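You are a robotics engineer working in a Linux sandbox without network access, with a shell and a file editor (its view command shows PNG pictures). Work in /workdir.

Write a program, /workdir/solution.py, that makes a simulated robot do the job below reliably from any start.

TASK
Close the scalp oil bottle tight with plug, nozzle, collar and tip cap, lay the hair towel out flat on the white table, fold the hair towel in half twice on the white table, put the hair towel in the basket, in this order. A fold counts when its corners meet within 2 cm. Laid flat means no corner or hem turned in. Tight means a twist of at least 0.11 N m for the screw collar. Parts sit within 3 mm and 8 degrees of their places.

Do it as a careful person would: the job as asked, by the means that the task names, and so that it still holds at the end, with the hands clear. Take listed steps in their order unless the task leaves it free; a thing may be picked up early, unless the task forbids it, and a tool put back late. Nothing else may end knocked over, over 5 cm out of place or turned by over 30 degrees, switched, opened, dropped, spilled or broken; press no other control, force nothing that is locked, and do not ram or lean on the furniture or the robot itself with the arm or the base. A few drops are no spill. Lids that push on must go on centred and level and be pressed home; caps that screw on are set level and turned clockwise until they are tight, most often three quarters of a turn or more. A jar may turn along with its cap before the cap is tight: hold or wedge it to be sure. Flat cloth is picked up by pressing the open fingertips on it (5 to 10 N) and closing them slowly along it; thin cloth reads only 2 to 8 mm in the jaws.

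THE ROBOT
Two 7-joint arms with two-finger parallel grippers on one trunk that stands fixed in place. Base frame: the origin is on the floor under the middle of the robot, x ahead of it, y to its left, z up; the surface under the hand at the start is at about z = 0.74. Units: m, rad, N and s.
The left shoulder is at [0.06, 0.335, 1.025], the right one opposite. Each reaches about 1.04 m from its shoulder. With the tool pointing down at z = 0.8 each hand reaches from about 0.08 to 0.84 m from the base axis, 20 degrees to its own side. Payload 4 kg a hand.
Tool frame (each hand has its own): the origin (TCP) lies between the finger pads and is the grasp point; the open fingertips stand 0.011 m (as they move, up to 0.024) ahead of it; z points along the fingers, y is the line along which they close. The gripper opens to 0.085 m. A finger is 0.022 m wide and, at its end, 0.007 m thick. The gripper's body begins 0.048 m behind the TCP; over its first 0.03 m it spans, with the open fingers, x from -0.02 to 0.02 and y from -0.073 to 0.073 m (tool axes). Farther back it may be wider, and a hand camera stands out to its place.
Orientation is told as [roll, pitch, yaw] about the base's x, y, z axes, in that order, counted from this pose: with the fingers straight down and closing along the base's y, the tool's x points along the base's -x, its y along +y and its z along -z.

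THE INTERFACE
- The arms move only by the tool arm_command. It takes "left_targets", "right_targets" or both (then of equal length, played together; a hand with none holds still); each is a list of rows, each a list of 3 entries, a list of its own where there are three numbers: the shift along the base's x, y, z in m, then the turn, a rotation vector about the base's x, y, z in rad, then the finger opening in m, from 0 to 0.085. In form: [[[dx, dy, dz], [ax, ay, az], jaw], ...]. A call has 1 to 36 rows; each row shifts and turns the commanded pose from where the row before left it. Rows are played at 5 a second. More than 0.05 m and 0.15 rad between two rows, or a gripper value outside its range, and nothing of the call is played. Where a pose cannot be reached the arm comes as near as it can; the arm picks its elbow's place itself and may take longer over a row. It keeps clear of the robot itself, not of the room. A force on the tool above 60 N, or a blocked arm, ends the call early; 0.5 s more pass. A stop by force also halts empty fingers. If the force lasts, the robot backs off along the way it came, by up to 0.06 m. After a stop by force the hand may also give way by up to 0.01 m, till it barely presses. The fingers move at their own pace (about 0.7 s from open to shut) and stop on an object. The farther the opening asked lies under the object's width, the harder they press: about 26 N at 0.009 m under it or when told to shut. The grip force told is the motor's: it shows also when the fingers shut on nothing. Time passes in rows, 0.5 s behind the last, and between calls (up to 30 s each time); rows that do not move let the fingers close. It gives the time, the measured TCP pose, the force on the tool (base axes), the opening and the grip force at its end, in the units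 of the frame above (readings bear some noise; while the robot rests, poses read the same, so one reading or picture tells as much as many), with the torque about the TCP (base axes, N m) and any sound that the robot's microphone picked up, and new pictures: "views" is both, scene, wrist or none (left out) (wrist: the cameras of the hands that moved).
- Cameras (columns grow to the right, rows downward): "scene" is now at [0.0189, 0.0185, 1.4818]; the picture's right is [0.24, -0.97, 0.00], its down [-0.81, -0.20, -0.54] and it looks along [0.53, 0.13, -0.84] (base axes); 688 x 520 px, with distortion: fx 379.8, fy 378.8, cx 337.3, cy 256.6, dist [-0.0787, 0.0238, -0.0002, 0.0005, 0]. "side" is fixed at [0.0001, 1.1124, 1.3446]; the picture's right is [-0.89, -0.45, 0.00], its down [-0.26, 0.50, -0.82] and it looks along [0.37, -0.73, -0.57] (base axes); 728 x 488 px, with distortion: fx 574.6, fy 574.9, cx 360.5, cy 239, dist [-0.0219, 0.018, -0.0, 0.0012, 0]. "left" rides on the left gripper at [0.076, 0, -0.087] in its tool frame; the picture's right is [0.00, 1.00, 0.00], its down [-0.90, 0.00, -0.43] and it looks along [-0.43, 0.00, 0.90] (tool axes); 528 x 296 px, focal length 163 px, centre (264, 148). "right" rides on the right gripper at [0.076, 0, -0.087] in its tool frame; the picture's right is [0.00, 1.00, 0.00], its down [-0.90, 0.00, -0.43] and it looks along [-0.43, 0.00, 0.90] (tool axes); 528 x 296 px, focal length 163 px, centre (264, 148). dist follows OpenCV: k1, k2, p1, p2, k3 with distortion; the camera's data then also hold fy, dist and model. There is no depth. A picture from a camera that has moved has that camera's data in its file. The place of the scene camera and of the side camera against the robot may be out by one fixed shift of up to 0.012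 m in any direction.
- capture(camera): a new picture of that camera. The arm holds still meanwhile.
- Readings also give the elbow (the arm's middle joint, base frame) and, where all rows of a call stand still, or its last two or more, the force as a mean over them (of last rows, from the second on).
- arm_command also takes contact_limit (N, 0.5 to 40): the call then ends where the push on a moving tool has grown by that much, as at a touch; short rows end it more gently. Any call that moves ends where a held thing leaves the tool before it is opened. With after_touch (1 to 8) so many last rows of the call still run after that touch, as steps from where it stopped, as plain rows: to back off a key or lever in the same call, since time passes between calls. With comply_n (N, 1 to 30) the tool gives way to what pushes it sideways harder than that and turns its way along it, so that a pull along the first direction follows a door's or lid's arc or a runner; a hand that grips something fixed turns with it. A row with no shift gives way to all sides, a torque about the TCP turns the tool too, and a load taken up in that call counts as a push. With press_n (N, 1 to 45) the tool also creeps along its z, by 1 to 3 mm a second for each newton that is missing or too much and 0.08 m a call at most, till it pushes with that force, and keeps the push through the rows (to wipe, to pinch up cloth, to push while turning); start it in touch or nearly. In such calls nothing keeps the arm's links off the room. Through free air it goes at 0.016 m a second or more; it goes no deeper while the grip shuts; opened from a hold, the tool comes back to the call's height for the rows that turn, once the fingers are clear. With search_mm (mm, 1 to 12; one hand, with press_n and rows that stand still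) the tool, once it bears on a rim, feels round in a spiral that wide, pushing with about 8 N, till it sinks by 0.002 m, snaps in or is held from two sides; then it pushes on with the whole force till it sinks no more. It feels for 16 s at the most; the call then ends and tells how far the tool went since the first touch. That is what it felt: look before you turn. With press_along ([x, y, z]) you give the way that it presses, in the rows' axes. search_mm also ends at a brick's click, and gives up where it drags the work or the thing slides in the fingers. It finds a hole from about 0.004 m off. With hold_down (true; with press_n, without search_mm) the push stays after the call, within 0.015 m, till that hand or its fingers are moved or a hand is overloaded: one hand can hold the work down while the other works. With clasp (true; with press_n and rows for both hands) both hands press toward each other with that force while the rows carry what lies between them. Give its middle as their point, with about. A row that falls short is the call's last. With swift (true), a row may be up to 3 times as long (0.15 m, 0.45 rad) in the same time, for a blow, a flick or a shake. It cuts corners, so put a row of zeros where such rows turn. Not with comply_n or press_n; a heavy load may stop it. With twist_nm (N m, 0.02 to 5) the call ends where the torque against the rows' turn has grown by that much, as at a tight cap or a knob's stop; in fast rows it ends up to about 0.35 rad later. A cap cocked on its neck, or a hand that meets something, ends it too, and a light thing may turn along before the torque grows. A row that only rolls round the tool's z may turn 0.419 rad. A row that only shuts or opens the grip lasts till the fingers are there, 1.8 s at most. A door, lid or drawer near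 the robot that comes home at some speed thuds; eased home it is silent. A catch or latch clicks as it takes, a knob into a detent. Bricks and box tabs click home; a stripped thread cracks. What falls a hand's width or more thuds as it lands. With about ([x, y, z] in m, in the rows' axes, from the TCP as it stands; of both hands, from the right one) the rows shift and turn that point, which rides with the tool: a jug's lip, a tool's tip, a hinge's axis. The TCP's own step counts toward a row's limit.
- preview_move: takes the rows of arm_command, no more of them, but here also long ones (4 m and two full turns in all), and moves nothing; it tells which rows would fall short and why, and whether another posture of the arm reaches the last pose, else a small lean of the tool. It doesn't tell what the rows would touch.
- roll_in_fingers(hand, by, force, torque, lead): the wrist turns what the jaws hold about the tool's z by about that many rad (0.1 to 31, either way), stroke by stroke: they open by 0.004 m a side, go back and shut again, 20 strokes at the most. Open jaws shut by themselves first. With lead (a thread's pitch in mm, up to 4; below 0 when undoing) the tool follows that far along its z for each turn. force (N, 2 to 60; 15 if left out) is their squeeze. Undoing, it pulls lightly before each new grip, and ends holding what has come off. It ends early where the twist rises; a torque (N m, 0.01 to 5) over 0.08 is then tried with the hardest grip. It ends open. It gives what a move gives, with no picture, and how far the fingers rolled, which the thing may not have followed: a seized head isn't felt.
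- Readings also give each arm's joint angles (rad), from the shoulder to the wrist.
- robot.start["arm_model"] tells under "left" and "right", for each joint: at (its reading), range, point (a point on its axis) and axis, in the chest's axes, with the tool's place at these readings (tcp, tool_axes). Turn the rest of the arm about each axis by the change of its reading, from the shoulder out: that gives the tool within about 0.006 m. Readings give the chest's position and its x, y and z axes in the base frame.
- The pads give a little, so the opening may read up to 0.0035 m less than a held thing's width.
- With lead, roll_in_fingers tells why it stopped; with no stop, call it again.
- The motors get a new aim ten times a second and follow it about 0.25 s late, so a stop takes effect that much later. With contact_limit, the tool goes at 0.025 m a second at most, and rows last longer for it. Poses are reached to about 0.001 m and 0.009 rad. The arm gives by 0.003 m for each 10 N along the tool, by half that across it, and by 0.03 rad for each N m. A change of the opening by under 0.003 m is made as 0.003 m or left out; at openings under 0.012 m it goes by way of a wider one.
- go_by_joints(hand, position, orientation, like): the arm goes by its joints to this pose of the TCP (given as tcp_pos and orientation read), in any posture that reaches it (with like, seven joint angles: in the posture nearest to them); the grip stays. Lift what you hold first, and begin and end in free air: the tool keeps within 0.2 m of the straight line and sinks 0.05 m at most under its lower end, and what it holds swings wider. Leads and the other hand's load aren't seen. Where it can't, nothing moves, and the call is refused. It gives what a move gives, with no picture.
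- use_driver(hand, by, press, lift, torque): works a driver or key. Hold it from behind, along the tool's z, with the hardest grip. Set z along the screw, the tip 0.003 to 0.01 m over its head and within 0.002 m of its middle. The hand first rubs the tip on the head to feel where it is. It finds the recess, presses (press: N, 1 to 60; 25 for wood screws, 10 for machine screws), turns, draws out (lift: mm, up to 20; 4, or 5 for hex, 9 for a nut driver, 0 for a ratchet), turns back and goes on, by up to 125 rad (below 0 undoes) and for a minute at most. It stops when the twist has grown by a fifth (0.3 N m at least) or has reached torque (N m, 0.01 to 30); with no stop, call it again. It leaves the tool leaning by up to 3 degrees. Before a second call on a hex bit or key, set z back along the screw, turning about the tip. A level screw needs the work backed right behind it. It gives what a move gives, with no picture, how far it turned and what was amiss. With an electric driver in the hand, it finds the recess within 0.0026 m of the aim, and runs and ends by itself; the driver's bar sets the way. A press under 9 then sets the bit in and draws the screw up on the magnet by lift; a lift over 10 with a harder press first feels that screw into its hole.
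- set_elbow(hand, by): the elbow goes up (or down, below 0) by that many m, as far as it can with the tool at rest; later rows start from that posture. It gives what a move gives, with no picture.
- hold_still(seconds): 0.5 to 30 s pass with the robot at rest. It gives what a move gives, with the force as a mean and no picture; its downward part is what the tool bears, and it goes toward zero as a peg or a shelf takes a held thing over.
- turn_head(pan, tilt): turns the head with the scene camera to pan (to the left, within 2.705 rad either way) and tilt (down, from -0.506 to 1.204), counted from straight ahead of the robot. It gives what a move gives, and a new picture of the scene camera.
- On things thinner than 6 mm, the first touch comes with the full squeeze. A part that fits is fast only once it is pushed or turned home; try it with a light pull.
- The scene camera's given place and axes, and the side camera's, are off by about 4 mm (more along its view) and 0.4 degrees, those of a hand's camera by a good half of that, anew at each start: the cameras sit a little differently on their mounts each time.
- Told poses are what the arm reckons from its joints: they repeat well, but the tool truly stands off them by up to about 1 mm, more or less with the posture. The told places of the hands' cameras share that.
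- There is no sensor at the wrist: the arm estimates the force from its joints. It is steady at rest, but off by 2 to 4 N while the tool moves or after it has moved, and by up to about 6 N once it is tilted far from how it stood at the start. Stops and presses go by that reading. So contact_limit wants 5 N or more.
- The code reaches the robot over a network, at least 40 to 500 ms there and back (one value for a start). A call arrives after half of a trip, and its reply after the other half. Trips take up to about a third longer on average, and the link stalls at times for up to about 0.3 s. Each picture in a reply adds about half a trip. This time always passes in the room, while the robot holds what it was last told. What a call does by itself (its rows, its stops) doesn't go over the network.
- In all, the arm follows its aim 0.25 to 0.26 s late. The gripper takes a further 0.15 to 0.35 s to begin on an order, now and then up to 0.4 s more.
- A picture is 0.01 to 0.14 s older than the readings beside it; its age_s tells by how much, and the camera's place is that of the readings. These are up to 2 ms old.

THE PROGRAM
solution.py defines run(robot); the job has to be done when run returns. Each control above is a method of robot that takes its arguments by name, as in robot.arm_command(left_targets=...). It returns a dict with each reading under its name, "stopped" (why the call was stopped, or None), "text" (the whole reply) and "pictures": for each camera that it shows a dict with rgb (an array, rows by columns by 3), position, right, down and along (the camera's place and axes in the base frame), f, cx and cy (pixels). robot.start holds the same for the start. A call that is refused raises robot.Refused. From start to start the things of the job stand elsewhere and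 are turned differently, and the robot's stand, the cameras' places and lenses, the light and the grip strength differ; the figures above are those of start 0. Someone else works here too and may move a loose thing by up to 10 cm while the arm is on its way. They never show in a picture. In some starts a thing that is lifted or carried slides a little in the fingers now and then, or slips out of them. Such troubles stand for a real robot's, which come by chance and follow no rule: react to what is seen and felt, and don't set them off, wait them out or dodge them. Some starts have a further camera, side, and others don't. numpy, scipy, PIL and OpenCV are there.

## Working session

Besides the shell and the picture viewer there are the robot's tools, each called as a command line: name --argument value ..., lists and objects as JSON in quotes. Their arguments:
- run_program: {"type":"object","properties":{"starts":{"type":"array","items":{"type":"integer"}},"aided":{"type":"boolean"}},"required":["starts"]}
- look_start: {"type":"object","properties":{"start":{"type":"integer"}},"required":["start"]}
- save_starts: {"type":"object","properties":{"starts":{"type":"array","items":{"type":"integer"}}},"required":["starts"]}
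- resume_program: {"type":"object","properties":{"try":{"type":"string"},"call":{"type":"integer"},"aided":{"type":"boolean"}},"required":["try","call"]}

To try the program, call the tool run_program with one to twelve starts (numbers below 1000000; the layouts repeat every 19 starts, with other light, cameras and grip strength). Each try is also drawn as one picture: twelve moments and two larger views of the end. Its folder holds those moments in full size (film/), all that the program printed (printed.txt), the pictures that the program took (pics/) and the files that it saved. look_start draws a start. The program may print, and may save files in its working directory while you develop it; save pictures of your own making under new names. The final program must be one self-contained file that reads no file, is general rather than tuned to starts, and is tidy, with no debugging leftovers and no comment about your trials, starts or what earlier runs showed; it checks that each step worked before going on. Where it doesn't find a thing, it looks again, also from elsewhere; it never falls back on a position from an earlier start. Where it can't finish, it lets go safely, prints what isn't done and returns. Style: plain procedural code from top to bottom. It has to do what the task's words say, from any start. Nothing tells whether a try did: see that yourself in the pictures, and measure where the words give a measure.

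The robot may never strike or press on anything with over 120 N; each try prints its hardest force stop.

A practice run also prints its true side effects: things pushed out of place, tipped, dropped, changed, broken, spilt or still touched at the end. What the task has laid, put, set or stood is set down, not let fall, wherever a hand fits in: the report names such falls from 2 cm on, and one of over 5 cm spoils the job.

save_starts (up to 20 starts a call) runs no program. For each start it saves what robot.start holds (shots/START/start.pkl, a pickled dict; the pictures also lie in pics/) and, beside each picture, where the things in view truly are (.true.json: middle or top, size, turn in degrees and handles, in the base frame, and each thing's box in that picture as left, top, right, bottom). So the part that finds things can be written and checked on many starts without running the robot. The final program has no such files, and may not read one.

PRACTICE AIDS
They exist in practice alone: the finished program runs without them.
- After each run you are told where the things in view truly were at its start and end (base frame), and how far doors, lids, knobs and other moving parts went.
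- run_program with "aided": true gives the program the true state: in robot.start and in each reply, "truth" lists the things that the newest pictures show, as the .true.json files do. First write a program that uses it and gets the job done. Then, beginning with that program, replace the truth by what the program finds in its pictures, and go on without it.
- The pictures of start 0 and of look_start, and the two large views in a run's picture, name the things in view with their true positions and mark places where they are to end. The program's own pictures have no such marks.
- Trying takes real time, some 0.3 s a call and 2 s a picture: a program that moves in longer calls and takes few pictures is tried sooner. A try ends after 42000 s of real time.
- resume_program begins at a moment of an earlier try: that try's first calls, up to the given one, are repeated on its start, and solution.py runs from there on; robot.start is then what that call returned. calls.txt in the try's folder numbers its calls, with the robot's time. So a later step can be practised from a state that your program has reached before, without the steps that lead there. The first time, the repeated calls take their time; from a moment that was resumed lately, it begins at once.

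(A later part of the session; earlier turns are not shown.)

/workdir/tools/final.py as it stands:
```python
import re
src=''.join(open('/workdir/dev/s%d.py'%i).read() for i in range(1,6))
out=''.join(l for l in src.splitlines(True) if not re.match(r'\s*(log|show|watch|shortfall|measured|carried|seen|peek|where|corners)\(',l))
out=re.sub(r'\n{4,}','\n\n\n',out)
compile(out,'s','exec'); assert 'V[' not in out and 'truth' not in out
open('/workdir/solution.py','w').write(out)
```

```bash
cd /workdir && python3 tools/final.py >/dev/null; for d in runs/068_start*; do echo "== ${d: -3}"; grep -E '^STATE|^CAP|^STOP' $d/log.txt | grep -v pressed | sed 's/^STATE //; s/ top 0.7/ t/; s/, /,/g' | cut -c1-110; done
```

```text
== 168
F2 L1 [356,291] x [-4,-2,4] y [10,10,-5] z [3,10,15,22] = 17 t74
spread y far L1 [384,346] x [0,1,2] y [10,10,-6] z [3,10,15,21] = 16 t75
spread y L1 [384,349] x [0,1,2] y [11,11,-4] z [3,10,15,21] = 15 t75
spread x far L1 [353,332] x [-2,0,1] y [10,10,-5] z [3,10,15,21] = 15 t72
spread x L1 [352,331] x [-2,0,-4] y [11,10,-7] z [3,10,15,20] = 18 t71
squeeze 5 L1 [352,331] x [-2,-1,-4] y [10,9,-7] z [3,9,15,21] = 17 t72
squeeze 10 L1 [352,330] x [-1,-1,-4] y [10,9,-6] z [3,9,15,22] = 16 t72
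squeeze 15 L1 [353,327] x [-3,-2,-6] y [11,12,-4] z [3,8,14,23] = 16 t72
BASKET L1 [389,-126] x [6,8,5] y [13,17,-3] z [7,9,14,24] = 20 t74
== 169
F2 L1 [452,331] x [0,-3,0] y [11,11,11] z [3,9,15,23] = 11 t76
spread y far L1 [451,332] x [0,-3,-1] y [11,11,10] z [3,9,15,23] = 11 t76
spread y L1 [452,333] x [-1,-4,-4] y [11,12,12] z [3,8,14,20] = 13 t76
spread x far L1 [447,332] x [-1,-3,-4] y [11,11,10] z [3,9,14,20] = 11 t76
spread x L1 [445,331] x [-1,-4,-7] y [11,11,9] z [3,9,15,19] = 12 t76
squeeze 5 L1 [444,330] x [-1,-3,-6] y [11,10,9] z [3,9,14,19] = 11 t76
squeeze 10 L1 [444,330] x [-1,-3,-7] y [10,10,8] z [3,7,13,18] = 11 t76
squeeze 15 L1 [444,327] x [0,-3,-7] y [11,11,8] z [3,7,12,17] = 11 t76
BASKET L1 [524,-234] x [-26,-30,-35] y [167,163,153] z [7,7,11,13] = 169 t84
== 170
STOP 98.2 stopped in row 7 (right hand): the held thing left the tool; the commanded pose is now the measured 
F2 L1 [352,233] x [-1,1,-1] y [11,16,9] z [3,8,14,20] = 16 t75
spread y far L1 [354,241] x [0,3,-4] y [11,17,7] z [3,8,14,20] = 17 t75
spread y L1 [355,243] x [0,2,-5] y [12,18,9] z [3,8,14,19] = 18 t75
spread x far L1 [349,242] x [0,3,-6] y [11,17,6] z [3,8,13,19] = 17 t75
spread x L1 [345,240] x [0,2,-9] y [11,17,5] z [3,8,14,19] = 17 t75
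squeeze 5 L1 [345,240] x [0,1,-9] y [11,16,5] z [3,8,13,19] = 16 t75
squeeze 10 L1 [345,240] x [0,1,-9] y [10,15,6] z [3,8,13,21] = 15 t75
squeeze 15 L1 [345,239] x [0,1,-9] y [10,15,6] z [3,8,12,21] = 15 t74
BASKET L1 [406,-170] x [5,7,-5] y [9,15,5] z [7,9,13,23] = 17 t9
== 179
F2 L1 [361,231] x [-2,-3,2] y [10,11,-1] z [3,10,16,21] = 13 t75
squeeze 5 L1 [360,231] x [-2,-2,2] y [9,11,-1] z [3,9,15,21] = 13 t75
squeeze 10 L1 [361,230] x [-3,-4,-1] y [9,11,-1] z [3,9,15,21] = 12 t75
squeeze 15 L1 [361,227] x [-3,-5,-2] y [9,12,-1] z [3,9,14,21] = 13 t75
spread y far L1 [391,283] x [1,0,-3] y [10,13,-1] z [3,9,15,21] = 14 t76
spread y L1 [389,286] x [0,0,-3] y [10,14,1] z [3,9,15,21] = 14 t75
spread x far L1 [371,275] x [-1,-2,-6] y [10,13,-1] z [3,9,15,21] = 15 t74
spread x L1 [360,271] x [-1,-2,-10] y [10,13,-4] z [3,9,14,20] = 19 t74
BASKET L1 [427,-182] x [-19,-20,-28] y [12,15,-7] z [7,9,15,16] = 29 t82
== 180
F2 L1 [338,237] x [3,4,-1] y [5,5,-12] z [3,11,17,22] = 18 t76
squeeze 5 L1 [338,236] x [3,3,-2] y [5,5,-11] z [3,11,17,23] = 17 t76
squeeze 10 L1 [338,235] x [3,3,-2] y [5,5,-10] z [3,10,16,24] = 16 t76
squeeze 15 L1 [339,234] x [3,2,-3] y [4,5,-10] z [3,10,16,25] = 16 t77
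spread y far L1 [360,281] x [5,4,-5] y [4,5,-10] z [3,10,16,24] = 17 t77
spread y L1 [358,282] x [4,4,-5] y [5,5,-9] z [3,9,15,23] = 17 t77
spread x far L1 [354,281] x [4,4,-5] y [4,5,-10] z [3,9,15,22] = 17 t76
spread x L1 [351,279] x [4,3,-8] y [4,5,-10] z [3,9,15,22] = 19 t77
BASKET L1 [409,-168] x [3,1,-12] y [9,13,-7] z [7,7,18,26] = 24 t77
== 181
F2 L1 [355,339] x [-2,-2,-4] y [9,5,-8] z [3,9,16,26] = 17 t75
spread y far L1 [389,397] x [1,0,-7] y [10,6,-7] z [3,9,16,26] = 19 t75
spread y L1 [389,401] x [2,1,-8] y [10,7,-7] z [3,9,15,26] = 20 t75
spread x far L1 [349,377] x [0,-1,-6] y [10,8,-8] z [3,9,15,26] = 19 t73
spread x L1 [345,376] x [-1,-2,-4] y [9,7,-7] z [3,9,16,27] = 16 t75
squeeze 5 L1 [344,375] x [0,-1,-5] y [10,7,-7] z [3,8,14,29] = 18 t75
squeeze 10 L1 [344,374] x [0,-2,-6] y [9,7,-7] z [3,8,14,29] = 17 t75
squeeze 15 L1 [344,372] x [-1,-3,-7] y [9,8,-6] z [3,8,13,29] = 16 t75
BASKET L1 [412,-71] x [-7,-11,-19] y [6,7,-9] z [7,9,14,25] = 21 t79
== 184
F2 L1 [350,335] x [-3,-7,-5] y [7,10,-1] z [3,9,15,20] = 12 t76
spread y far L1 [381,394] x [1,-3,-4] y [8,12,2] z [3,9,15,20] = 12 t76
spread y L1 [381,398] x [0,-3,-5] y [8,12,4] z [3,9,15,20] = 12 t76
spread x far L1 [381,398] x [0,-4,-6] y [8,12,3] z [3,9,15,20] = 13 t76
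spread x L1 [345,386] x [-1,-5,-11] y [8,12,0] z [3,9,15,20] = 13 t76
squeeze 5 L1 [345,386] x [-1,-6,-10] y [8,10,0] z [3,8,14,20] = 12 t76
squeeze 10 L1 [346,386] x [-1,-7,-11] y [6,10,0] z [3,8,14,21] = 12 t76
squeeze 15 L1 [346,384] x [-1,-6,-11] y [6,7,-2] z [3,9,15,32] = 13 t76
BASKET L1 [400,-68] x [-17,-24,-28] y [3,6,-12] z [7,7,9,16] = 30 t82
== 186
F2 L1 [364,385] x [-2,-3,6] y [12,15,3] z [3,9,15,22] = 15 t75
spread y far L1 [387,436] x [1,2,7] y [12,15,1] z [3,10,16,22] = 15 t75
spread y L1 [388,441] x [1,3,9] y [12,16,8] z [3,9,15,21] = 16 t75
spread x far L1 [388,441] x [1,3,8] y [12,16,8] z [3,9,15,21] = 16 t75
spread x L1 [387,441] x [2,3,-1] y [12,15,2] z [3,9,15,24] = 15 t74
squeeze 5 L1 [387,441] x [2,3,-1] y [11,15,2] z [3,9,15,24] = 15 t75
squeeze 10 L1 [387,440] x [2,3,-1] y [11,16,3] z [3,9,15,24] = 16 t75
squeeze 15 L1 [387,438] x [2,4,-2] y [11,17,5] z [3,9,14,24] = 17 t75
BASKET L1 [389,440] x [2,4,-2] y [11,16,2] z [3,9,14,22] = 16 t75
CAP
== 187
F2 L1 [356,282] x [-3,-4,5] y [12,12,0] z [3,8,16,23] = 15 t75
spread y far L1 [369,314] x [0,-2,3] y [13,13,-1] z [3,8,17,23] = 15 t75
spread y L1 [370,320] x [0,-1,4] y [13,13,2] z [3,8,16,22] = 13 t75
spread x far L1 [364,316] x [0,-2,0] y [13,14,0] z [3,8,16,22] = 14 t73
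spread x L1 [355,313] x [-1,-3,-5] y [13,13,-3] z [3,8,15,22] = 16 t73
squeeze 5 L1 [355,313] x [0,-3,-4] y [11,12,-2] z [3,7,13,24] = 14 t73
squeeze 10 L1 [355,312] x [0,-3,-4] y [10,12,-1] z [3,7,12,24] = 13 t73
squeeze 15 L1 [354,310] x [1,-2,-4] y [10,14,0] z [3,7,12,25] = 14 t73
BASKET L1 [387,-128] x [6,6,4] y [13,16,-1] z [7,7,13,25] = 17 t72
== 188
STOP 96.8 stopped in row 9 (right hand): the held thing left the tool; the commanded pose is now the measured 
STOP 139.1 stopped in row 8 (right hand): the held thing left the tool; the commanded pose is now the measured
STOP 173.3 stopped in row 9 (right hand): the held thing left the tool; the commanded pose is now the measured
F2 L1 [458,339] x [-2,-2,7] y [14,18,8] z [3,9,15,21] = 18 t76
spread y far L1 [466,365] x [0,1,8] y [15,19,8] z [3,9,15,21] = 19 t77
spread y L1 [467,372] x [1,3,9] y [14,19,9] z [3,9,15,21] = 19 t76
spread x far L1 [462,369] x [0,1,4] y [14,19,6] z [3,9,15,21] = 19 t74
spread x L1 [453,365] x [0,0,-1] y [14,19,4] z [3,9,15,21] = 19 t74
squeeze 5 L1 [453,364] x [0,0,-1] y [15,19,5] z [3,8,14,21] = 19 t74
squeeze 10 L1 [453,364] x [0,0,-1] y [14,18,5] z [3,8,13,22] = 18 t74
squeeze 15 L1 [453,363] x [0,0,-1] y [13,19,5] z [3,7,11,23] = 19 t74
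BASKET L1 [493,-83] x [3,0,-4] y [11,17,1] z [7,10,13,25] = 17 t77
== 189
F2 L1 [351,235] x [-4,-4,7] y [11,10,-7] z [3,8,17,23] = 21 t74
spread y far L1 [382,295] x [-1,-1,5] y [11,10,-8] z [3,8,17,23] = 20 t75
spread y L1 [383,299] x [0,0,5] y [11,11,-1] z [3,9,15,22] = 13 t74
spread x far L1 [383,299] x [0,0,4] y [11,11,-1] z [3,9,15,22] = 13 t74
spread x L1 [375,293] x [-1,-1,-13] y [12,11,-11] z [3,9,15,21] = 26 t76
squeeze 5 L1 [375,293] x [-1,-2,-12] y [9,9,-11] z [3,8,14,22] = 23 t76
squeeze 10 L1 [374,292] x [1,-2,-12] y [9,9,-10] z [3,8,13,23] = 23 t76
squeeze 15 L1 [374,289] x [0,-1,-12] y [8,12,-7] z [3,7,12,23] = 22 t76
BASKET L1 [417,-170] x [-10,-8,-17] y [6,8,-16] z [7,10,16,23] = 26 t85
== 190
F2 L1 [351,286] x [0,0,5] y [12,10,2] z [3,9,18,28] = 12 t77
spread y far L1 [372,332] x [2,1,4] y [12,10,0] z [3,9,18,28] = 12 t77
spread y L1 [371,335] x [3,2,3] y [11,10,0] z [3,9,17,27] = 11 t77
spread x far L1 [338,318] x [1,-1,1] y [11,9,0] z [3,9,17,27] = 11 t77
spread x L1 [334,318] x [1,-1,-11] y [11,10,-8] z [3,9,16,27] = 22 t77
squeeze 5 L1 [334,317] x [1,-1,-11] y [10,9,-6] z [3,9,16,27] = 20 t77
squeeze 10 L1 [334,317] x [1,-1,-11] y [10,9,-6] z [3,8,14,27] = 20 t77
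squeeze 15 L1 [333,316] x [2,0,-10] y [9,10,-6] z [3,8,14,28] = 19 t77
BASKET L1 [424,-137] x [-11,-13,-29] y [19,22,4] z [7,7,12,24] = 29 t82
```

```bash
cd /workdir; ls; wc -l solution.py dev/s*.py; cmp solution.py dev/solution_067.py && echo same; ls runs | tail -30
```

```text
__pycache__
dev
pics
runs
shots
solution.py
start0
tools
v
  1197 solution.py
   224 dev/s1.py
   265 dev/s2.py
   212 dev/s3.py
   486 dev/s4.py
   456 dev/s4_059.py
    48 dev/s5.py
    48 dev/see.py
  1324 dev/solution_054.py
  1170 dev/solution_061.py
  1197 dev/solution_067.py
  6627 total
same
066_start175
066_start177
066_start178
066_start185
066_start192
066_start195
067_start212
067_start213
067_start214
067_start215
067_start216
067_start217
067_start218
067_start219
067_start220
067_start221
067_start222
067_start223
068_start168
068_start169
068_start170
068_start179
068_start180
068_start181
068_start184
068_start186
068_start187
068_start188
068_start189
068_start190
```

```bash
cd /workdir; cat dev/s4.py
```

```text
# The towel's shape

def towel_outline(picture, middle, z):
    """The towel's outline, anticlockwise with a point every 2 mm, or None."""
    xy = grid(middle, 0.8)
    rgb = sample(picture, xy, z)
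    _, red, blue = np.moveaxis(tones(rgb), -1, 0)
    mask = ndimage.binary_opening((red < -0.2) & (blue - red > 0.2), np.ones((3, 3)))
    if mask.sum() * CELL ** 2 < 0.008:
        return None
    green = rgb[..., 1] - rgb[..., 0]
    mask |= ndimage.binary_dilation(mask, iterations=3) & (green > 0.4 * np.median(green[mask]))
    mask = cv2.morphologyEx(mask.astype(np.uint8), cv2.MORPH_CLOSE, cv2.getStructuringElement(cv2.MORPH_ELLIPSE, (9, 9)))
    best = max(cv2.findContours(mask, cv2.RETR_EXTERNAL, cv2.CHAIN_APPROX_NONE)[0], key=cv2.contourArea)
    line = ndimage.gaussian_filter1d(xy[best[:, 0, 1], best[:, 0, 0]], 1.5, axis=0, mode="wrap")
    if cv2.contourArea(line.astype(np.float32), True) < 0:
        line = line[::-1]
    along = np.r_[0, np.cumsum(np.linalg.norm(np.diff(line, axis=0), axis=1))]
    return np.stack([np.interp(np.arange(0, along[-1], CELL), along, line[:, i]) for i in range(2)], 1)


def edge_gap(picture, point, outward, z, reach):
    """How far outward of a point the towel's edge runs; NaN if none is seen within reach."""
    steps = np.arange(-reach - 0.008, reach + 0.008, 0.0005)
    rgb = sample(picture, point + steps[:, None, None] * outward + np.linspace(-0.008, 0.008, 5)[:, None] * across(outward), z).mean(1)
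    last = max(np.flatnonzero(tones(rgb)[:, 1] < -0.18), default=0)
    if not 16 <= last < len(steps) - 16:
        return np.nan
    green = (rgb[:, 1] - rgb[:, 0])[last - 16:last + 16]
    return steps[last - 16] + 0.0005 * np.sum(green > (green[:6].mean() + green[-6:].mean()) / 2)


def corner_seen(picture, guess, outwards, z, reach):
    """The corner of the towel near a guess, from the two edges that face outwards, or None."""
    gaps = []
    for inside in (reach + 0.012, INSET):
        for out, other in (outwards, outwards[::-1]):
            gaps.append(edge_gap(picture, guess - inside * other, out, z, reach))
            guess = guess + out * np.nan_to_num(gaps[-1])
    log("   gaps", (np.array(gaps) * 1000).round(1), (guess * 1000).round(1))
    return None if np.isnan(gaps).reshape(2, 2).all(0).any() else guess


def tips_of(outline):
    """The outline's tips: index, place, inner angle and the heading into the cloth."""
    count = int(0.045 / CELL)
    onward, back = np.roll(outline, -count, 0) - outline, np.roll(outline, count, 0) - outline
    start = np.arctan2(onward[:, 1], onward[:, 0])
    angle = (np.arctan2(back[:, 1], back[:, 0]) - start) % (2 * np.pi)
    sharpest = (angle == ndimage.minimum_filter1d(angle, 2 * count, mode="wrap")) & (angle < max(2.3, angle.min() + 0.01))
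    return [{"at": i, "xy": outline[i], "angle": angle[i], "into": start[i] + angle[i] / 2} for i in np.flatnonzero(sharpest)]


def straight_hems(outline):
    """The hems that run straight from tip to tip, with the heading and length of the cloth behind them."""
    hems = []
    for first, second in itertools.permutations(tips_of(outline), 2):
        chord = second["xy"] - first["xy"]
        inward, span = across(unit(chord)), np.linalg.norm(chord)
        between = np.roll(outline, -first["at"], 0)[:(second["at"] - first["at"]) % len(outline) + 1]
        bulge = np.abs((between - first["xy"]) @ inward).max()
        blunt = [abs(tip["angle"] - 1.62) for tip in (first, second)]
        length, leg, trail = (SHORT, LONG, 0.0) if span < 0.34 else (LONG, SHORT, -np.pi / 2)
        lack = length - 0.006 - span
        flaw = abs(lack) + bulge + 0.03 * sum(blunt)
        if bulge < 0.04 and min(blunt) < 0.45 and ((outline - first["xy"]) @ inward).max() > 0.72 * leg:
            hems.append({"tips": (first, second), "body": heading(inward), "leg": leg, "trail": trail, "lack": lack,
                         "flaw": flaw, "clean": flaw < (0.05 if leg == LONG else 0.075) and max(blunt) < 0.45})
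    return hems


def four_corners(outline):
    """The corners of the four straight sides that fit an outline: near right, far right, far left and near left."""
    box = cv2.boxPoints(cv2.minAreaRect(outline.astype(np.float32))).astype(float)
    along = unit(max(np.roll(box, -1, 0) - box, key=lambda side: unit(side)[0]))
    axes = np.array([along, across(along)])
    local = outline @ axes.T
    low, high = local.min(0), local.max(0)
    side = np.argmin(np.hstack([local - low, high - local]), 1)
    inner = np.abs(local - (low + high) / 2) < (high - low) / 2 - 0.02
    lines = np.ones((4, 3))
    for k in range(4):
        own = local[(side == k) & inner[:, 1 - k % 2]]
        slope, offset = np.polyfit(own[:, 1 - k % 2], own[:, k % 2], 1) if len(own) > 9 else (0, np.r_[low, high][k])
        lines[k, 1 - k % 2], lines[k, 2] = -slope, offset
    return np.array([np.linalg.solve(lines[[k, k - 3], :2], lines[[k, k - 3], 2]) for k in range(4)]) @ axes


def has_shape(outline, stage):
    """Whether the towel has the straight sides, the full corners and the size that it should have at a stage."""
    if outline is None:
        return False
    shape, corners = SHAPES[stage], four_corners(outline)
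    sides = np.linalg.norm(np.roll(corners, -1, 0) - corners, axis=1)
    bulge = max(abs(cv2.pointPolygonTest(corners.astype(np.float32), point.tolist(), True)) for point in outline)
    gap = max(bulge, *[least_gap(outline, corner) for corner in corners])
    log("shape?", stage, sides.round(3), round(gap, 4))
    return gap < shape["gap"] and np.abs(sides - 2 * shape["sides"]).max() < shape["slack"]


def corners_meet(robot, outline):
    """Whether the top layer's corner, seen from close by as the innermost step from shade to light, lies on the outermost one."""
    _, _, far, near = four_corners(outline)
    outwards = (unit(near - far), -across(unit(near - far)))
    picture = look_down(robot, near, TABLE + 0.03, -np.pi / 2)
    corner = corner_seen(picture, near, outwards, TABLE + 0.014, 0.02)
    if corner is None:
        return False
    steps, top = np.arange(0, 0.06, 0.0005), corner
    for out, other, inside in ((*outwards[::-1], 0.024), (*outwards, 0.008)):
        strip = top - steps[:, None, None] * out - np.linspace(inside, inside + 0.012, 13)[:, None] * other
        rise = ndimage.gaussian_filter1d(tones(sample(picture, strip, TABLE + 0.02).mean(1))[:, 0], 2, order=1)
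        top = top - out * max(steps[(rise == ndimage.maximum_filter1d(rise, 7)) & (rise > 0.018)], default=0)
    corners("STAGGER %s" % ((corner - top) @ np.transpose(outwards) * 1000).round(1).tolist())
    return np.linalg.norm(top - corner) < 0.027


def look_at_towel(robot, folds):
    """The outline of the towel as the left camera sees it from above, or None."""
    shape = SHAPES[folds]
    for offset in ((0, 0), (-0.05, -0.15), (-0.05, 0.15)):
        middle, z = place["towel"] + shape["middle"] + offset, TABLE + 0.004 * (folds + 1)
        above = pose_at("left", (middle[0], middle[1] + 0.02, shape["height"]), -np.pi / 2)
        outline = towel_outline(look(robot, {"left": above, "right": aside("right")})["left"], middle, z)
        seen(outline, now["pictures"]["left"], middle, z)
        if outline is not None:
            break
    return outline


# Holding the towel

def at_tip(tip):
    """A grip is a place and the heading along which the fingers close."""
    return {"xy": tip["xy"] + 0.042 * toward(tip["into"]), "closing": tip["into"] + np.pi / 2}


def on_hem(corner, other, body, depth, inset=INSET):
    """The grip on a hem next to a corner, with what a closer look at that corner needs."""
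    outwards = (-toward(body), across(toward(body)) * np.sign((corner - other) @ across(toward(body))))
    return {"xy": corner - depth * outwards[0] - inset * outwards[1], "closing": body, "corner": corner, "outwards": outwards}


def middle_of(grips):
    return np.mean([grip["xy"] for grip in grips.values()], 0)


def grip_yaws(grips, end, turn):
    """For each hand the yaw that closes the fingers as wanted, suits its wrist and keeps its camera off the other hand."""
    def cost(yaws):
        strain, spots = 0, []
        for (hand, grip), yaw in zip(grips.items(), yaws):
            last = end + spun(grip["xy"] - middle_of(grips), turn)
            strain += max(abs(yaw - easy_yaw(hand, grip["xy"])), abs(yaw + turn - easy_yaw(hand, last))) ** 3
            spots.append([grip["xy"], grip["xy"] - LENS[0] * toward(yaw)])
        return strain + 1000 * max(0, 0.13 - least_gap(spots[0], spots[1:]))

    choices = [nearest_turn(grip["closing"] - np.pi / 2, -np.pi, np.pi) + np.array([-np.pi, 0, np.pi]) for grip in grips.values()]
    return dict(zip(grips, min(itertools.product(*choices), key=cost)))


def pinch(robot, grips, yaws, layers):
    """Looks again at the grips from close by, presses the open fingertips on the cloth and closes them along it.

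    On several layers the hand follows the closing, so that the finger on the cloth stays put and the layers don't slide."""
    jaw, press, height, tilt, thinnest = PINCHES[layers]

    def over(hand, z):
        lean = -tilt * across(toward(grips[hand]["closing"]))
        return level_pose(hand, (*grips[hand]["xy"], TABLE + z), yaws[hand]) + [0, 0, 0, 0, *lean]

    travel(robot, {hand: [over(hand, 0.19), over(hand, 0.11)] for hand in grips}, jaw=jaw, views="wrist")
    for hand, grip in grips.items():
        if now["stopped"] or np.linalg.norm(tcp(hand) - over(hand, 0.11)[:3]) > 0.03:
            return False
        if "corner" in grip:
            corner = corner_seen(now["pictures"][hand], grip["corner"], grip["outwards"], TABLE + 0.003 * layers, 0.02)
            if corner is not None:
                grip["xy"] = grip["xy"] + corner - grip["corner"]
            elif layers > 1:
                return False
    travel(robot, {hand: [over(hand, height + 0.03), over(hand, height)] for hand in grips}, step=0.02)
    if layers == 1:
        steps = [(jaw, 0)] * 6 + [(gap, 0) for gap in np.linspace(jaw, 0.028, 5)[1:]] + [(0, 0)]
    else:
        gaps = np.arange(jaw - 0.004, 0.006 * layers, -0.004)
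        steps = [(jaw, 0)] * (9 if layers == 4 else 6) + [(gaps[0], 0.0003)]
        steps += [(gap, 0.002) for gap in (*gaps[1:], 0, 0)] + [(0, 0)] * 2
    for grip in grips.values():
        grip["xy"] = grip["xy"] + sum(shift for _, shift in steps) * toward(grip["closing"])
    for _ in range(4):
        rows = {hand: [[[*(shift * toward(grip["closing"])).tolist(), 0], [0, 0, 0], float(gap)] for gap, shift in steps]
                for hand, grip in grips.items()}
        if not play(robot, rows, press_n=press)["stopped"]:
            break
        steps = [step for step in steps[:-1] if step[0] < max(map(width, grips))] + [(0, 0)]
    show("pinched", *grips)
    return all(map(holds, grips)) and min(map(width, grips)) > thinnest


def let_go(robot, hands, sweep=None):
    """Opens the fingers and lifts them. With a sweep the hand follows the opening, so that the finger on the cloth stays put."""
    if sweep is None:
        play(robot, {hand: still(0.058) for hand in hands})
    else:
        gaps = np.arange(max(map(width, hands)) + 0.004, 0.05, 0.004)
        rows = {}
        for hand in hands:
            here = pose_of(hand)
            shifts = [[*(0.002 * i * sweep), tips_ahead(gap) - tips_ahead(0)] for i, gap in enumerate(gaps)]
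            poses = [here] + [pose_at(hand, here[:3] + shift, here[3]) for shift in shifts]
            rows[hand] = [row(a, b, gap) for a, b, gap in zip(poses, poses[1:], gaps)]
        play(robot, rows)
    travel(robot, {hand: [pose_at(hand, tcp(hand) + [0, 0, 0.1], pose_of(hand)[3])] for hand in hands}, step=0.03)


def carry(robot, hold, stations, **options):
    """Takes the hands that hold the towel through stations of their middle: place, height over the table and turn."""
    paths = {hand: [pose_at(hand, (*(xy + spun(arm, turn)), TABLE + z), yaw + turn) for xy, z, turn in stations]
             for hand, (arm, yaw) in hold.items()}
    travel(robot, paths, **options)
    carried(hold, options)
    return not now["stopped"] and all(map(holds, hold))


def put_back(robot):
    """Lays the towel back on the table with a hand that still has it."""
    log("RECOVER")
    hand = next(filter(holds, HANDS), None)
    free = [other for other in HANDS if other != hand]
    play(robot, {other: still(OPEN) for other in free})
    travel(robot, {other: [raised(other), aside(other)] for other in free})
    if hand:
        way, hold = toward(SLANT if hand == "left" else -0.3), {hand: (np.zeros(2), pose_of(hand)[3])}
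        carry(robot, hold, [(tcp(hand)[:2], 0.54, 0), (place["towel"] - 0.2 * way, 0.54, 0)], step=0.03)
        carry(robot, hold, [(place["towel"] + 0.18 * way, 0.035, 0)], step=0.02)
        let_go(robot, [hand])


def bring(robot, hold, stations, step=0.015, **options):
    """Carries the towel, and puts it back if that fails."""
    brought = carry(robot, hold, stations, step=step, **options)
    if not brought:
        put_back(robot)
    return brought


def left_behind(hand, grip):
    """Whether a layer has stayed on the table behind the outer finger."""
    patch = grid(tcp(hand)[:2] - 0.027 * toward(grip["closing"]), 0.016, turn=grip["closing"])
    log("   behind", hand, np.mean(tones(sample(now["pictures"][hand], patch, TABLE + 0.003))[..., 1] < -0.18))
    return np.mean(tones(sample(now["pictures"][hand], patch, TABLE + 0.003))[..., 1] < -0.18) > 0.15


def take_hold(robot, grips, end, turn=0.0, layers=1, wider=0.0):
    """Pinches the towel and lifts it a little, to carry it to end and turn it on the way.

    Gives each hand's offset from the middle of the grips and its yaw, as they are to be there, or None."""
    sweep = None
    if pinch(robot, grips, grip_yaws(grips, end, turn), layers):
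        arms = {hand: grip["xy"] - middle_of(grips) for hand, grip in grips.items()}
        hold = {hand: (spun(arm + wider / 2 * unit(arm), turn), pose_of(hand)[3] + turn) for hand, arm in arms.items()}
        if carry(robot, hold, [(middle_of(grips), 0.055, -turn)], step=0.02, views="wrist" if layers > 1 else "none"):
            if layers == 1 or not any([left_behind(hand, grip) for hand, grip in grips.items()]):
                return hold
            sweep = -toward(grips["right"]["closing"])
    log("MISSED")
    let_go(robot, grips, sweep)
    return None


def take_up(robot, grips, body, trail, start, top, rise, wider=0.0, layers=1):
    """Lifts the towel by rise toward its body and lets it hang from top over start. The heading body is turned to trail."""
    turn = nearest_turn(trail - body, 0)
    over = middle_of(grips) + rise * toward(body)
    hold = take_hold(robot, grips, start, turn, layers, wider)
    if hold is None or not bring(robot, hold, [(over, top, -turn), ((over + start) / 2, top, -turn / 2), (start, top, 0)], 0.03):
        return None
    play(robot, {hand: still(0, 6) for hand in grips})
    return hold


# Laying the towel out

def trail_out(robot, grips, body, tail, trail, reach, drag, rise, wider=0.0):
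    """Takes the towel up and trails it out: its tail ends at tail, toward the heading trail, and the hands reach before it."""
    way = [(-drag - 0.02, reach + 0.037), (0.015 - drag, reach + 0.003), (0.045, reach - 0.02),
           (reach - 0.075, 0.09), (reach - 0.025, 0.045), (reach, 0.035)]
    stations = [(tail - gone * toward(trail), z, 0) for gone, z in way]
    hold = take_up(robot, grips, body, trail, stations[0][0], reach + 0.05, rise, wider)
    if hold is None or not bring(robot, hold, stations):
        return False
    let_go(robot, grips)
    return True


def lay_by_tip(robot, tip):
    tail = place["towel"] - 0.235 * toward(SLANT) + [0, 0.02]
    return trail_out(robot, {"left": at_tip(tip)}, tip["into"], tail, SLANT + np.pi, 0.46, 0.055, 0.09)


def lay_by_diagonal(robot, ends):
    left, right = sorted(ends, key=lambda tip: -tip["xy"] @ toward(1.0))
    line, trail = left["xy"] - right["xy"], SLANT + np.pi / 2
    grips, wider = {"left": at_tip(left), "right": at_tip(right)}, np.clip(0.55 - np.linalg.norm(line), 0, 0.04)
    return trail_out(robot, grips, heading(across(line)), place["towel"] + 0.24 * toward(trail), trail, 0.24, 0, 0, wider)


def lay_by_hem(robot, hem, depth):
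    """Lays the towel out by its near hem, toward the robot, or by its left one, toward the left."""
    lack, leg, trail = hem["lack"], hem["leg"], hem["trail"]
    turned_in = hem["clean"] and lack > 0.014
    inset = min(lack + 0.015, 0.05) if turned_in else INSET
    grips = {hand: at_tip(tip) if tip["angle"] < 1.2 else on_hem(tip["xy"], other["xy"], hem["body"], depth, inset)
             for hand, (tip, other) in zip(HANDS, (hem["tips"], hem["tips"][::-1]))}
    tail = place["towel"] + leg / 2 * toward(trail) - [0, 0 if leg == SHORT else 0.02 if hem["clean"] else 0.035]
    reach = leg - FLAP - (0 if hem["clean"] else 0.01)
    wider = 0.006 if turned_in else np.clip(lack + 0.002, 0, 0.012)
    if leg == LONG:
        return trail_out(robot, grips, hem["body"], tail, trail, reach, 0.01, leg / 2, wider)
    # The right wrist works next to the left upper arm here, so the left arm stays bent with its elbow swung out.
    stretch["left"] = 0.65
    move(robot, "left", level_pose("left", (*grips["left"]["xy"], CLEAR), -np.pi))
    swing_elbow(robot, "left", -0.13)
    laid = trail_out(robot, grips, hem["body"], tail, trail, reach, 0.01, leg / 2, wider)
    move(robot, "right", shifted(pose_of("right"), dy=-0.15), aside("right"))
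    swing_elbow(robot, "left", 0.2)
    stretch["left"] = stretch["right"]
    return laid


def flatten(robot):
    """Lays the towel out by a tip, then by its diagonal, then by its hems until it lies flat. Gives its outline or None."""
    last, misses = None, 0
    for _ in range(30):
        outline = look_at_towel(robot, 0)
        if outline is None or has_shape(outline, 0):
            return outline
        tips = sorted(tips_of(outline), key=lambda tip: -np.linalg.norm(tip["xy"] - outline.mean(0)))
        ends = max(itertools.product(tips, tips), key=lambda pair: np.linalg.norm(pair[0]["xy"] - pair[1]["xy"]))
        diagonal = ends[0]["xy"] - ends[1]["xy"]
        hems = straight_hems(outline) if cv2.contourArea(outline.astype(np.float32)) > 0.27 * LONG * SHORT else []
        hems = [hem for hem in hems if np.cos(hem["body"] - hem["trail"]) > 0.5 and hem["trail"] != last
                and (hem["clean"] or (hem["leg"] == LONG and hem["flaw"] < 0.14))]
        if hems and last != "tip" and misses < 3:
            hem = min(hems, key=lambda hem: hem["flaw"] + 0.05 * (not hem["clean"]))
            log("ACTION hem", round(hem["trail"], 1), hem["clean"], round(hem["flaw"], 3), round(hem["lack"], 3))
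            step, laid = hem["trail"], lay_by_hem(robot, hem, 0.01 + 0.005 * misses)
        elif last != "diagonal" and misses < 2 and np.linalg.norm(diagonal) > 0.485 and abs(diagonal @ toward(SLANT)) > 0.4:
            log("ACTION diagonal")
            step, laid = "diagonal", lay_by_diagonal(robot, ends)
        else:
            tip = min(tips, key=lambda tip: tip["xy"] @ toward(SLANT)) if last == "tip" and not misses else tips[misses % len(tips)]
            log("ACTION tip")
            step, laid = "tip", lay_by_tip(robot, tip)
        last, misses = (step, 0) if laid else (last, misses + 1)
    return None


# Folding the towel and putting it away

def lower_onto(robot, hold, guesses, outwards, z, offsets, way, lead, sweep=None):
    """Looks at the corners that the held ones are to meet, and brings these down on them along a way."""
    targets = {hand: corner_seen(now["pictures"][hand], guesses[hand], outwards[hand], z, 0.06) for hand in HANDS}
    if any(target is None for target in targets.values()):
        put_back(robot)
        return
    targets = {hand: targets[hand] - INSET * outwards[hand][1] + offsets[hand] for hand in HANDS}
    turn = nearest_turn(heading(targets["left"] - targets["right"]) - heading(hold["left"][0]), 0)
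    end = np.mean([targets[hand] - spun(hold[hand][0], turn) for hand in lead], 0)
    log("AIM", end.round(4), round(turn, 3))
    if bring(robot, hold, [(end - back * spun(outwards["left"][0], turn), height, turn) for back, height in way], 0.012):
        let_go(robot, HANDS, sweep)


def fold_once(robot, outline):
    """Takes the towel up by its near hem, combs its tail over the table's edge, lays half of it down and brings the hem back.

    The upper layer is set a little to the left, for the second fold takes that much of the outer layer."""
    right, _, _, left = four_corners(outline)
    body = heading(across(right - left))
    grips = {"left": on_hem(left, right, body, 0.01), "right": on_hem(right, left, body, 0.01)}
    tail, ahead = np.array([place["edge"] + 0.06, place["towel"][1] - 0.007]), toward(0)
    stations = [(tail + gone * ahead, z, 0) for gone, z in ((-0.085, 0.41), (0.06, 0.41), (0.269, 0.2), (0.184, 0.175))]
    hold = take_up(robot, grips, body, 0, stations[0][0], LONG + 0.01, 0.1, 0.002)
    if hold and bring(robot, hold, stations, views="wrist"):
        outwards = {"left": (-ahead, across(ahead)), "right": (-ahead, -across(ahead))}
        guesses = {hand: tail + SHORT / 2 * outwards[hand][1] for hand in HANDS}
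        offsets = {"left": np.array([0.037, 0.012]), "right": np.array([0.047, 0.012])}
        lower_onto(robot, hold, guesses, outwards, TABLE + 0.003, offsets, ((0.075, 0.135), (0.03, 0.09), (0, 0.062)), HANDS)


def fold_twice(robot, outline):
    """Pinches both layers at the right side and carries them over to the left side.

    A thicker pinch holds more of the cloth beyond the fingers, so the hands stop shorter with it."""
    near, far, far_left, near_left = four_corners(outline)
    ahead = across(unit(far - near))
    grips = {"left": on_hem(far, near, heading(ahead), 0.014), "right": on_hem(near, far, heading(ahead), 0.014)}
    hold = take_hold(robot, grips, (near_left + far_left) / 2, layers=2)
    stations = [(middle_of(grips) + gone * ahead, z, 0) for gone, z in ((0.025, 0.075), (0.1, 0.125))]
    if hold and bring(robot, hold, stations, views="wrist"):
        outwards = {hand: (ahead, grips[hand]["outwards"][1]) for hand in HANDS}
        guesses = {"left": far_left - 0.01 * ahead, "right": near_left - 0.01 * ahead}
        short = np.interp(width("right"), [0.0058, 0.0064], [0.023, 0.027])
        offsets = dict.fromkeys(HANDS, 0.003 * across(ahead) - short * ahead)
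        way = ((0.06, 0.1), (0.03, 0.07), (0.008, 0.052), (0, 0.043))
        lower_onto(robot, hold, guesses, outwards, TABLE + 0.009, offsets, way, ["right"], ahead)


def fold(robot, outline, folds):
    """Makes the next fold, trying again while the towel lies as before. Gives its new outline or None."""
    for _ in range(3):
        (fold_once, fold_twice)[folds](robot, outline)
        outline = look_at_towel(robot, folds + 1)
        log("FOLD%d" % (folds + 1), now["clock"])
        if has_shape(outline, folds + 1):
            return outline if folds == 0 or corners_meet(robot, outline) else None
        outline = look_at_towel(robot, folds)
        if not has_shape(outline, folds):
            break
    return None


def lay_in_basket(robot, outline):
    """Pinches all layers next to the corners, closing toward the towel's middle, and trails it into the basket along that line."""
    right, _, _, left = four_corners(outline)
    body, (middle, turn), slant, bite = heading(across(right - left)), place["basket"], 0.43, 0.018
    depth, inset = bite * toward(slant) + [0, SHORT / 4 - LONG / 4 * np.tan(slant)]
    grips = {"right": dict(on_hem(left, right, body, depth, inset), closing=body - slant)}
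    trail, tail = turn - slant, toward(slant) @ [LONG / 4, SHORT / 4]
    reach = tail + LONG / 4 / np.cos(slant) - 0.033 - bite
    way = ((-0.012, reach + 0.099), (-0.008, reach + 0.039), (0.03, reach),
           (reach - 0.07, 0.104), (reach - 0.02, 0.066), (reach - 0.004, 0.052))
    stations = [(middle + (tail - gone) * toward(trail), z, 0) for gone, z in way]
    hold = take_up(robot, grips, body - slant, trail, stations[0][0], stations[0][1], 0.1, layers=4)
    if hold:
        carry(robot, {"right": (np.zeros(2), nearest_turn(trail - np.pi / 2, hold["right"][1], np.pi))}, stations[1:], step=0.015)
        let_go(robot, grips, -toward(trail))


def look_at_basket(robot):
    """Notes where the basket stands. Gives the towel's outline if some of it lies in the basket, or None."""
    for shift in (0.04, -0.04):
        middle = place["basket"][0]
        above = pose_at("right", (middle[0] + shift, middle[1], 1.08), -np.pi)
        picture = look(robot, {"left": aside("left"), "right": above})["right"]
        basket = find_dish(picture, DISHES["basket"], middle, 0.6)
        if basket:
            place["basket"] = basket
            break
    outline = towel_outline(picture, middle, TABLE + 0.02)
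    seen(outline, picture, middle, TABLE + 0.02)
    log("   in basket?", outline is not None and max(outside("basket", xy) for xy in outline))
    return outline if outline is not None and min(outside("basket", xy) for xy in outline) < 0 else None


def stow(robot, outline):
    """Puts the folded towel in the basket, trying again while it lies folded on the table. Gives its outline there, or None."""
    for _ in range(4):
        look_at_basket(robot)
        lay_in_basket(robot, outline)
        outline = look_at_basket(robot)
        if outline is not None:
            return outline
        outline = look_at_towel(robot, 2)
        if not has_shape(outline, 2):
            break
    return None


def take_out(robot, outline):
    """Takes the towel out of the basket, by a tip that lies clear of its walls or else by its middle. Gives whether it is out."""
    for misses in range(6):
        tips = sorted(tips_of(outline), key=lambda tip: -np.linalg.norm(tip["xy"] - outline.mean(0)))
        spots = [*map(at_tip, tips), {"xy": outline.mean(0), "closing": 0.0}]
        clear = [grip for grip in spots if abs(outside("basket", grip["xy"])) > 0.045] or spots[-1:]
        log("TAKE OUT", len(clear))
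        if take_hold(robot, {"right": clear[misses % len(clear)]}, place["towel"]):
            put_back(robot)
        outline = look_at_basket(robot)
        if outline is None:
            return True
    return False
```

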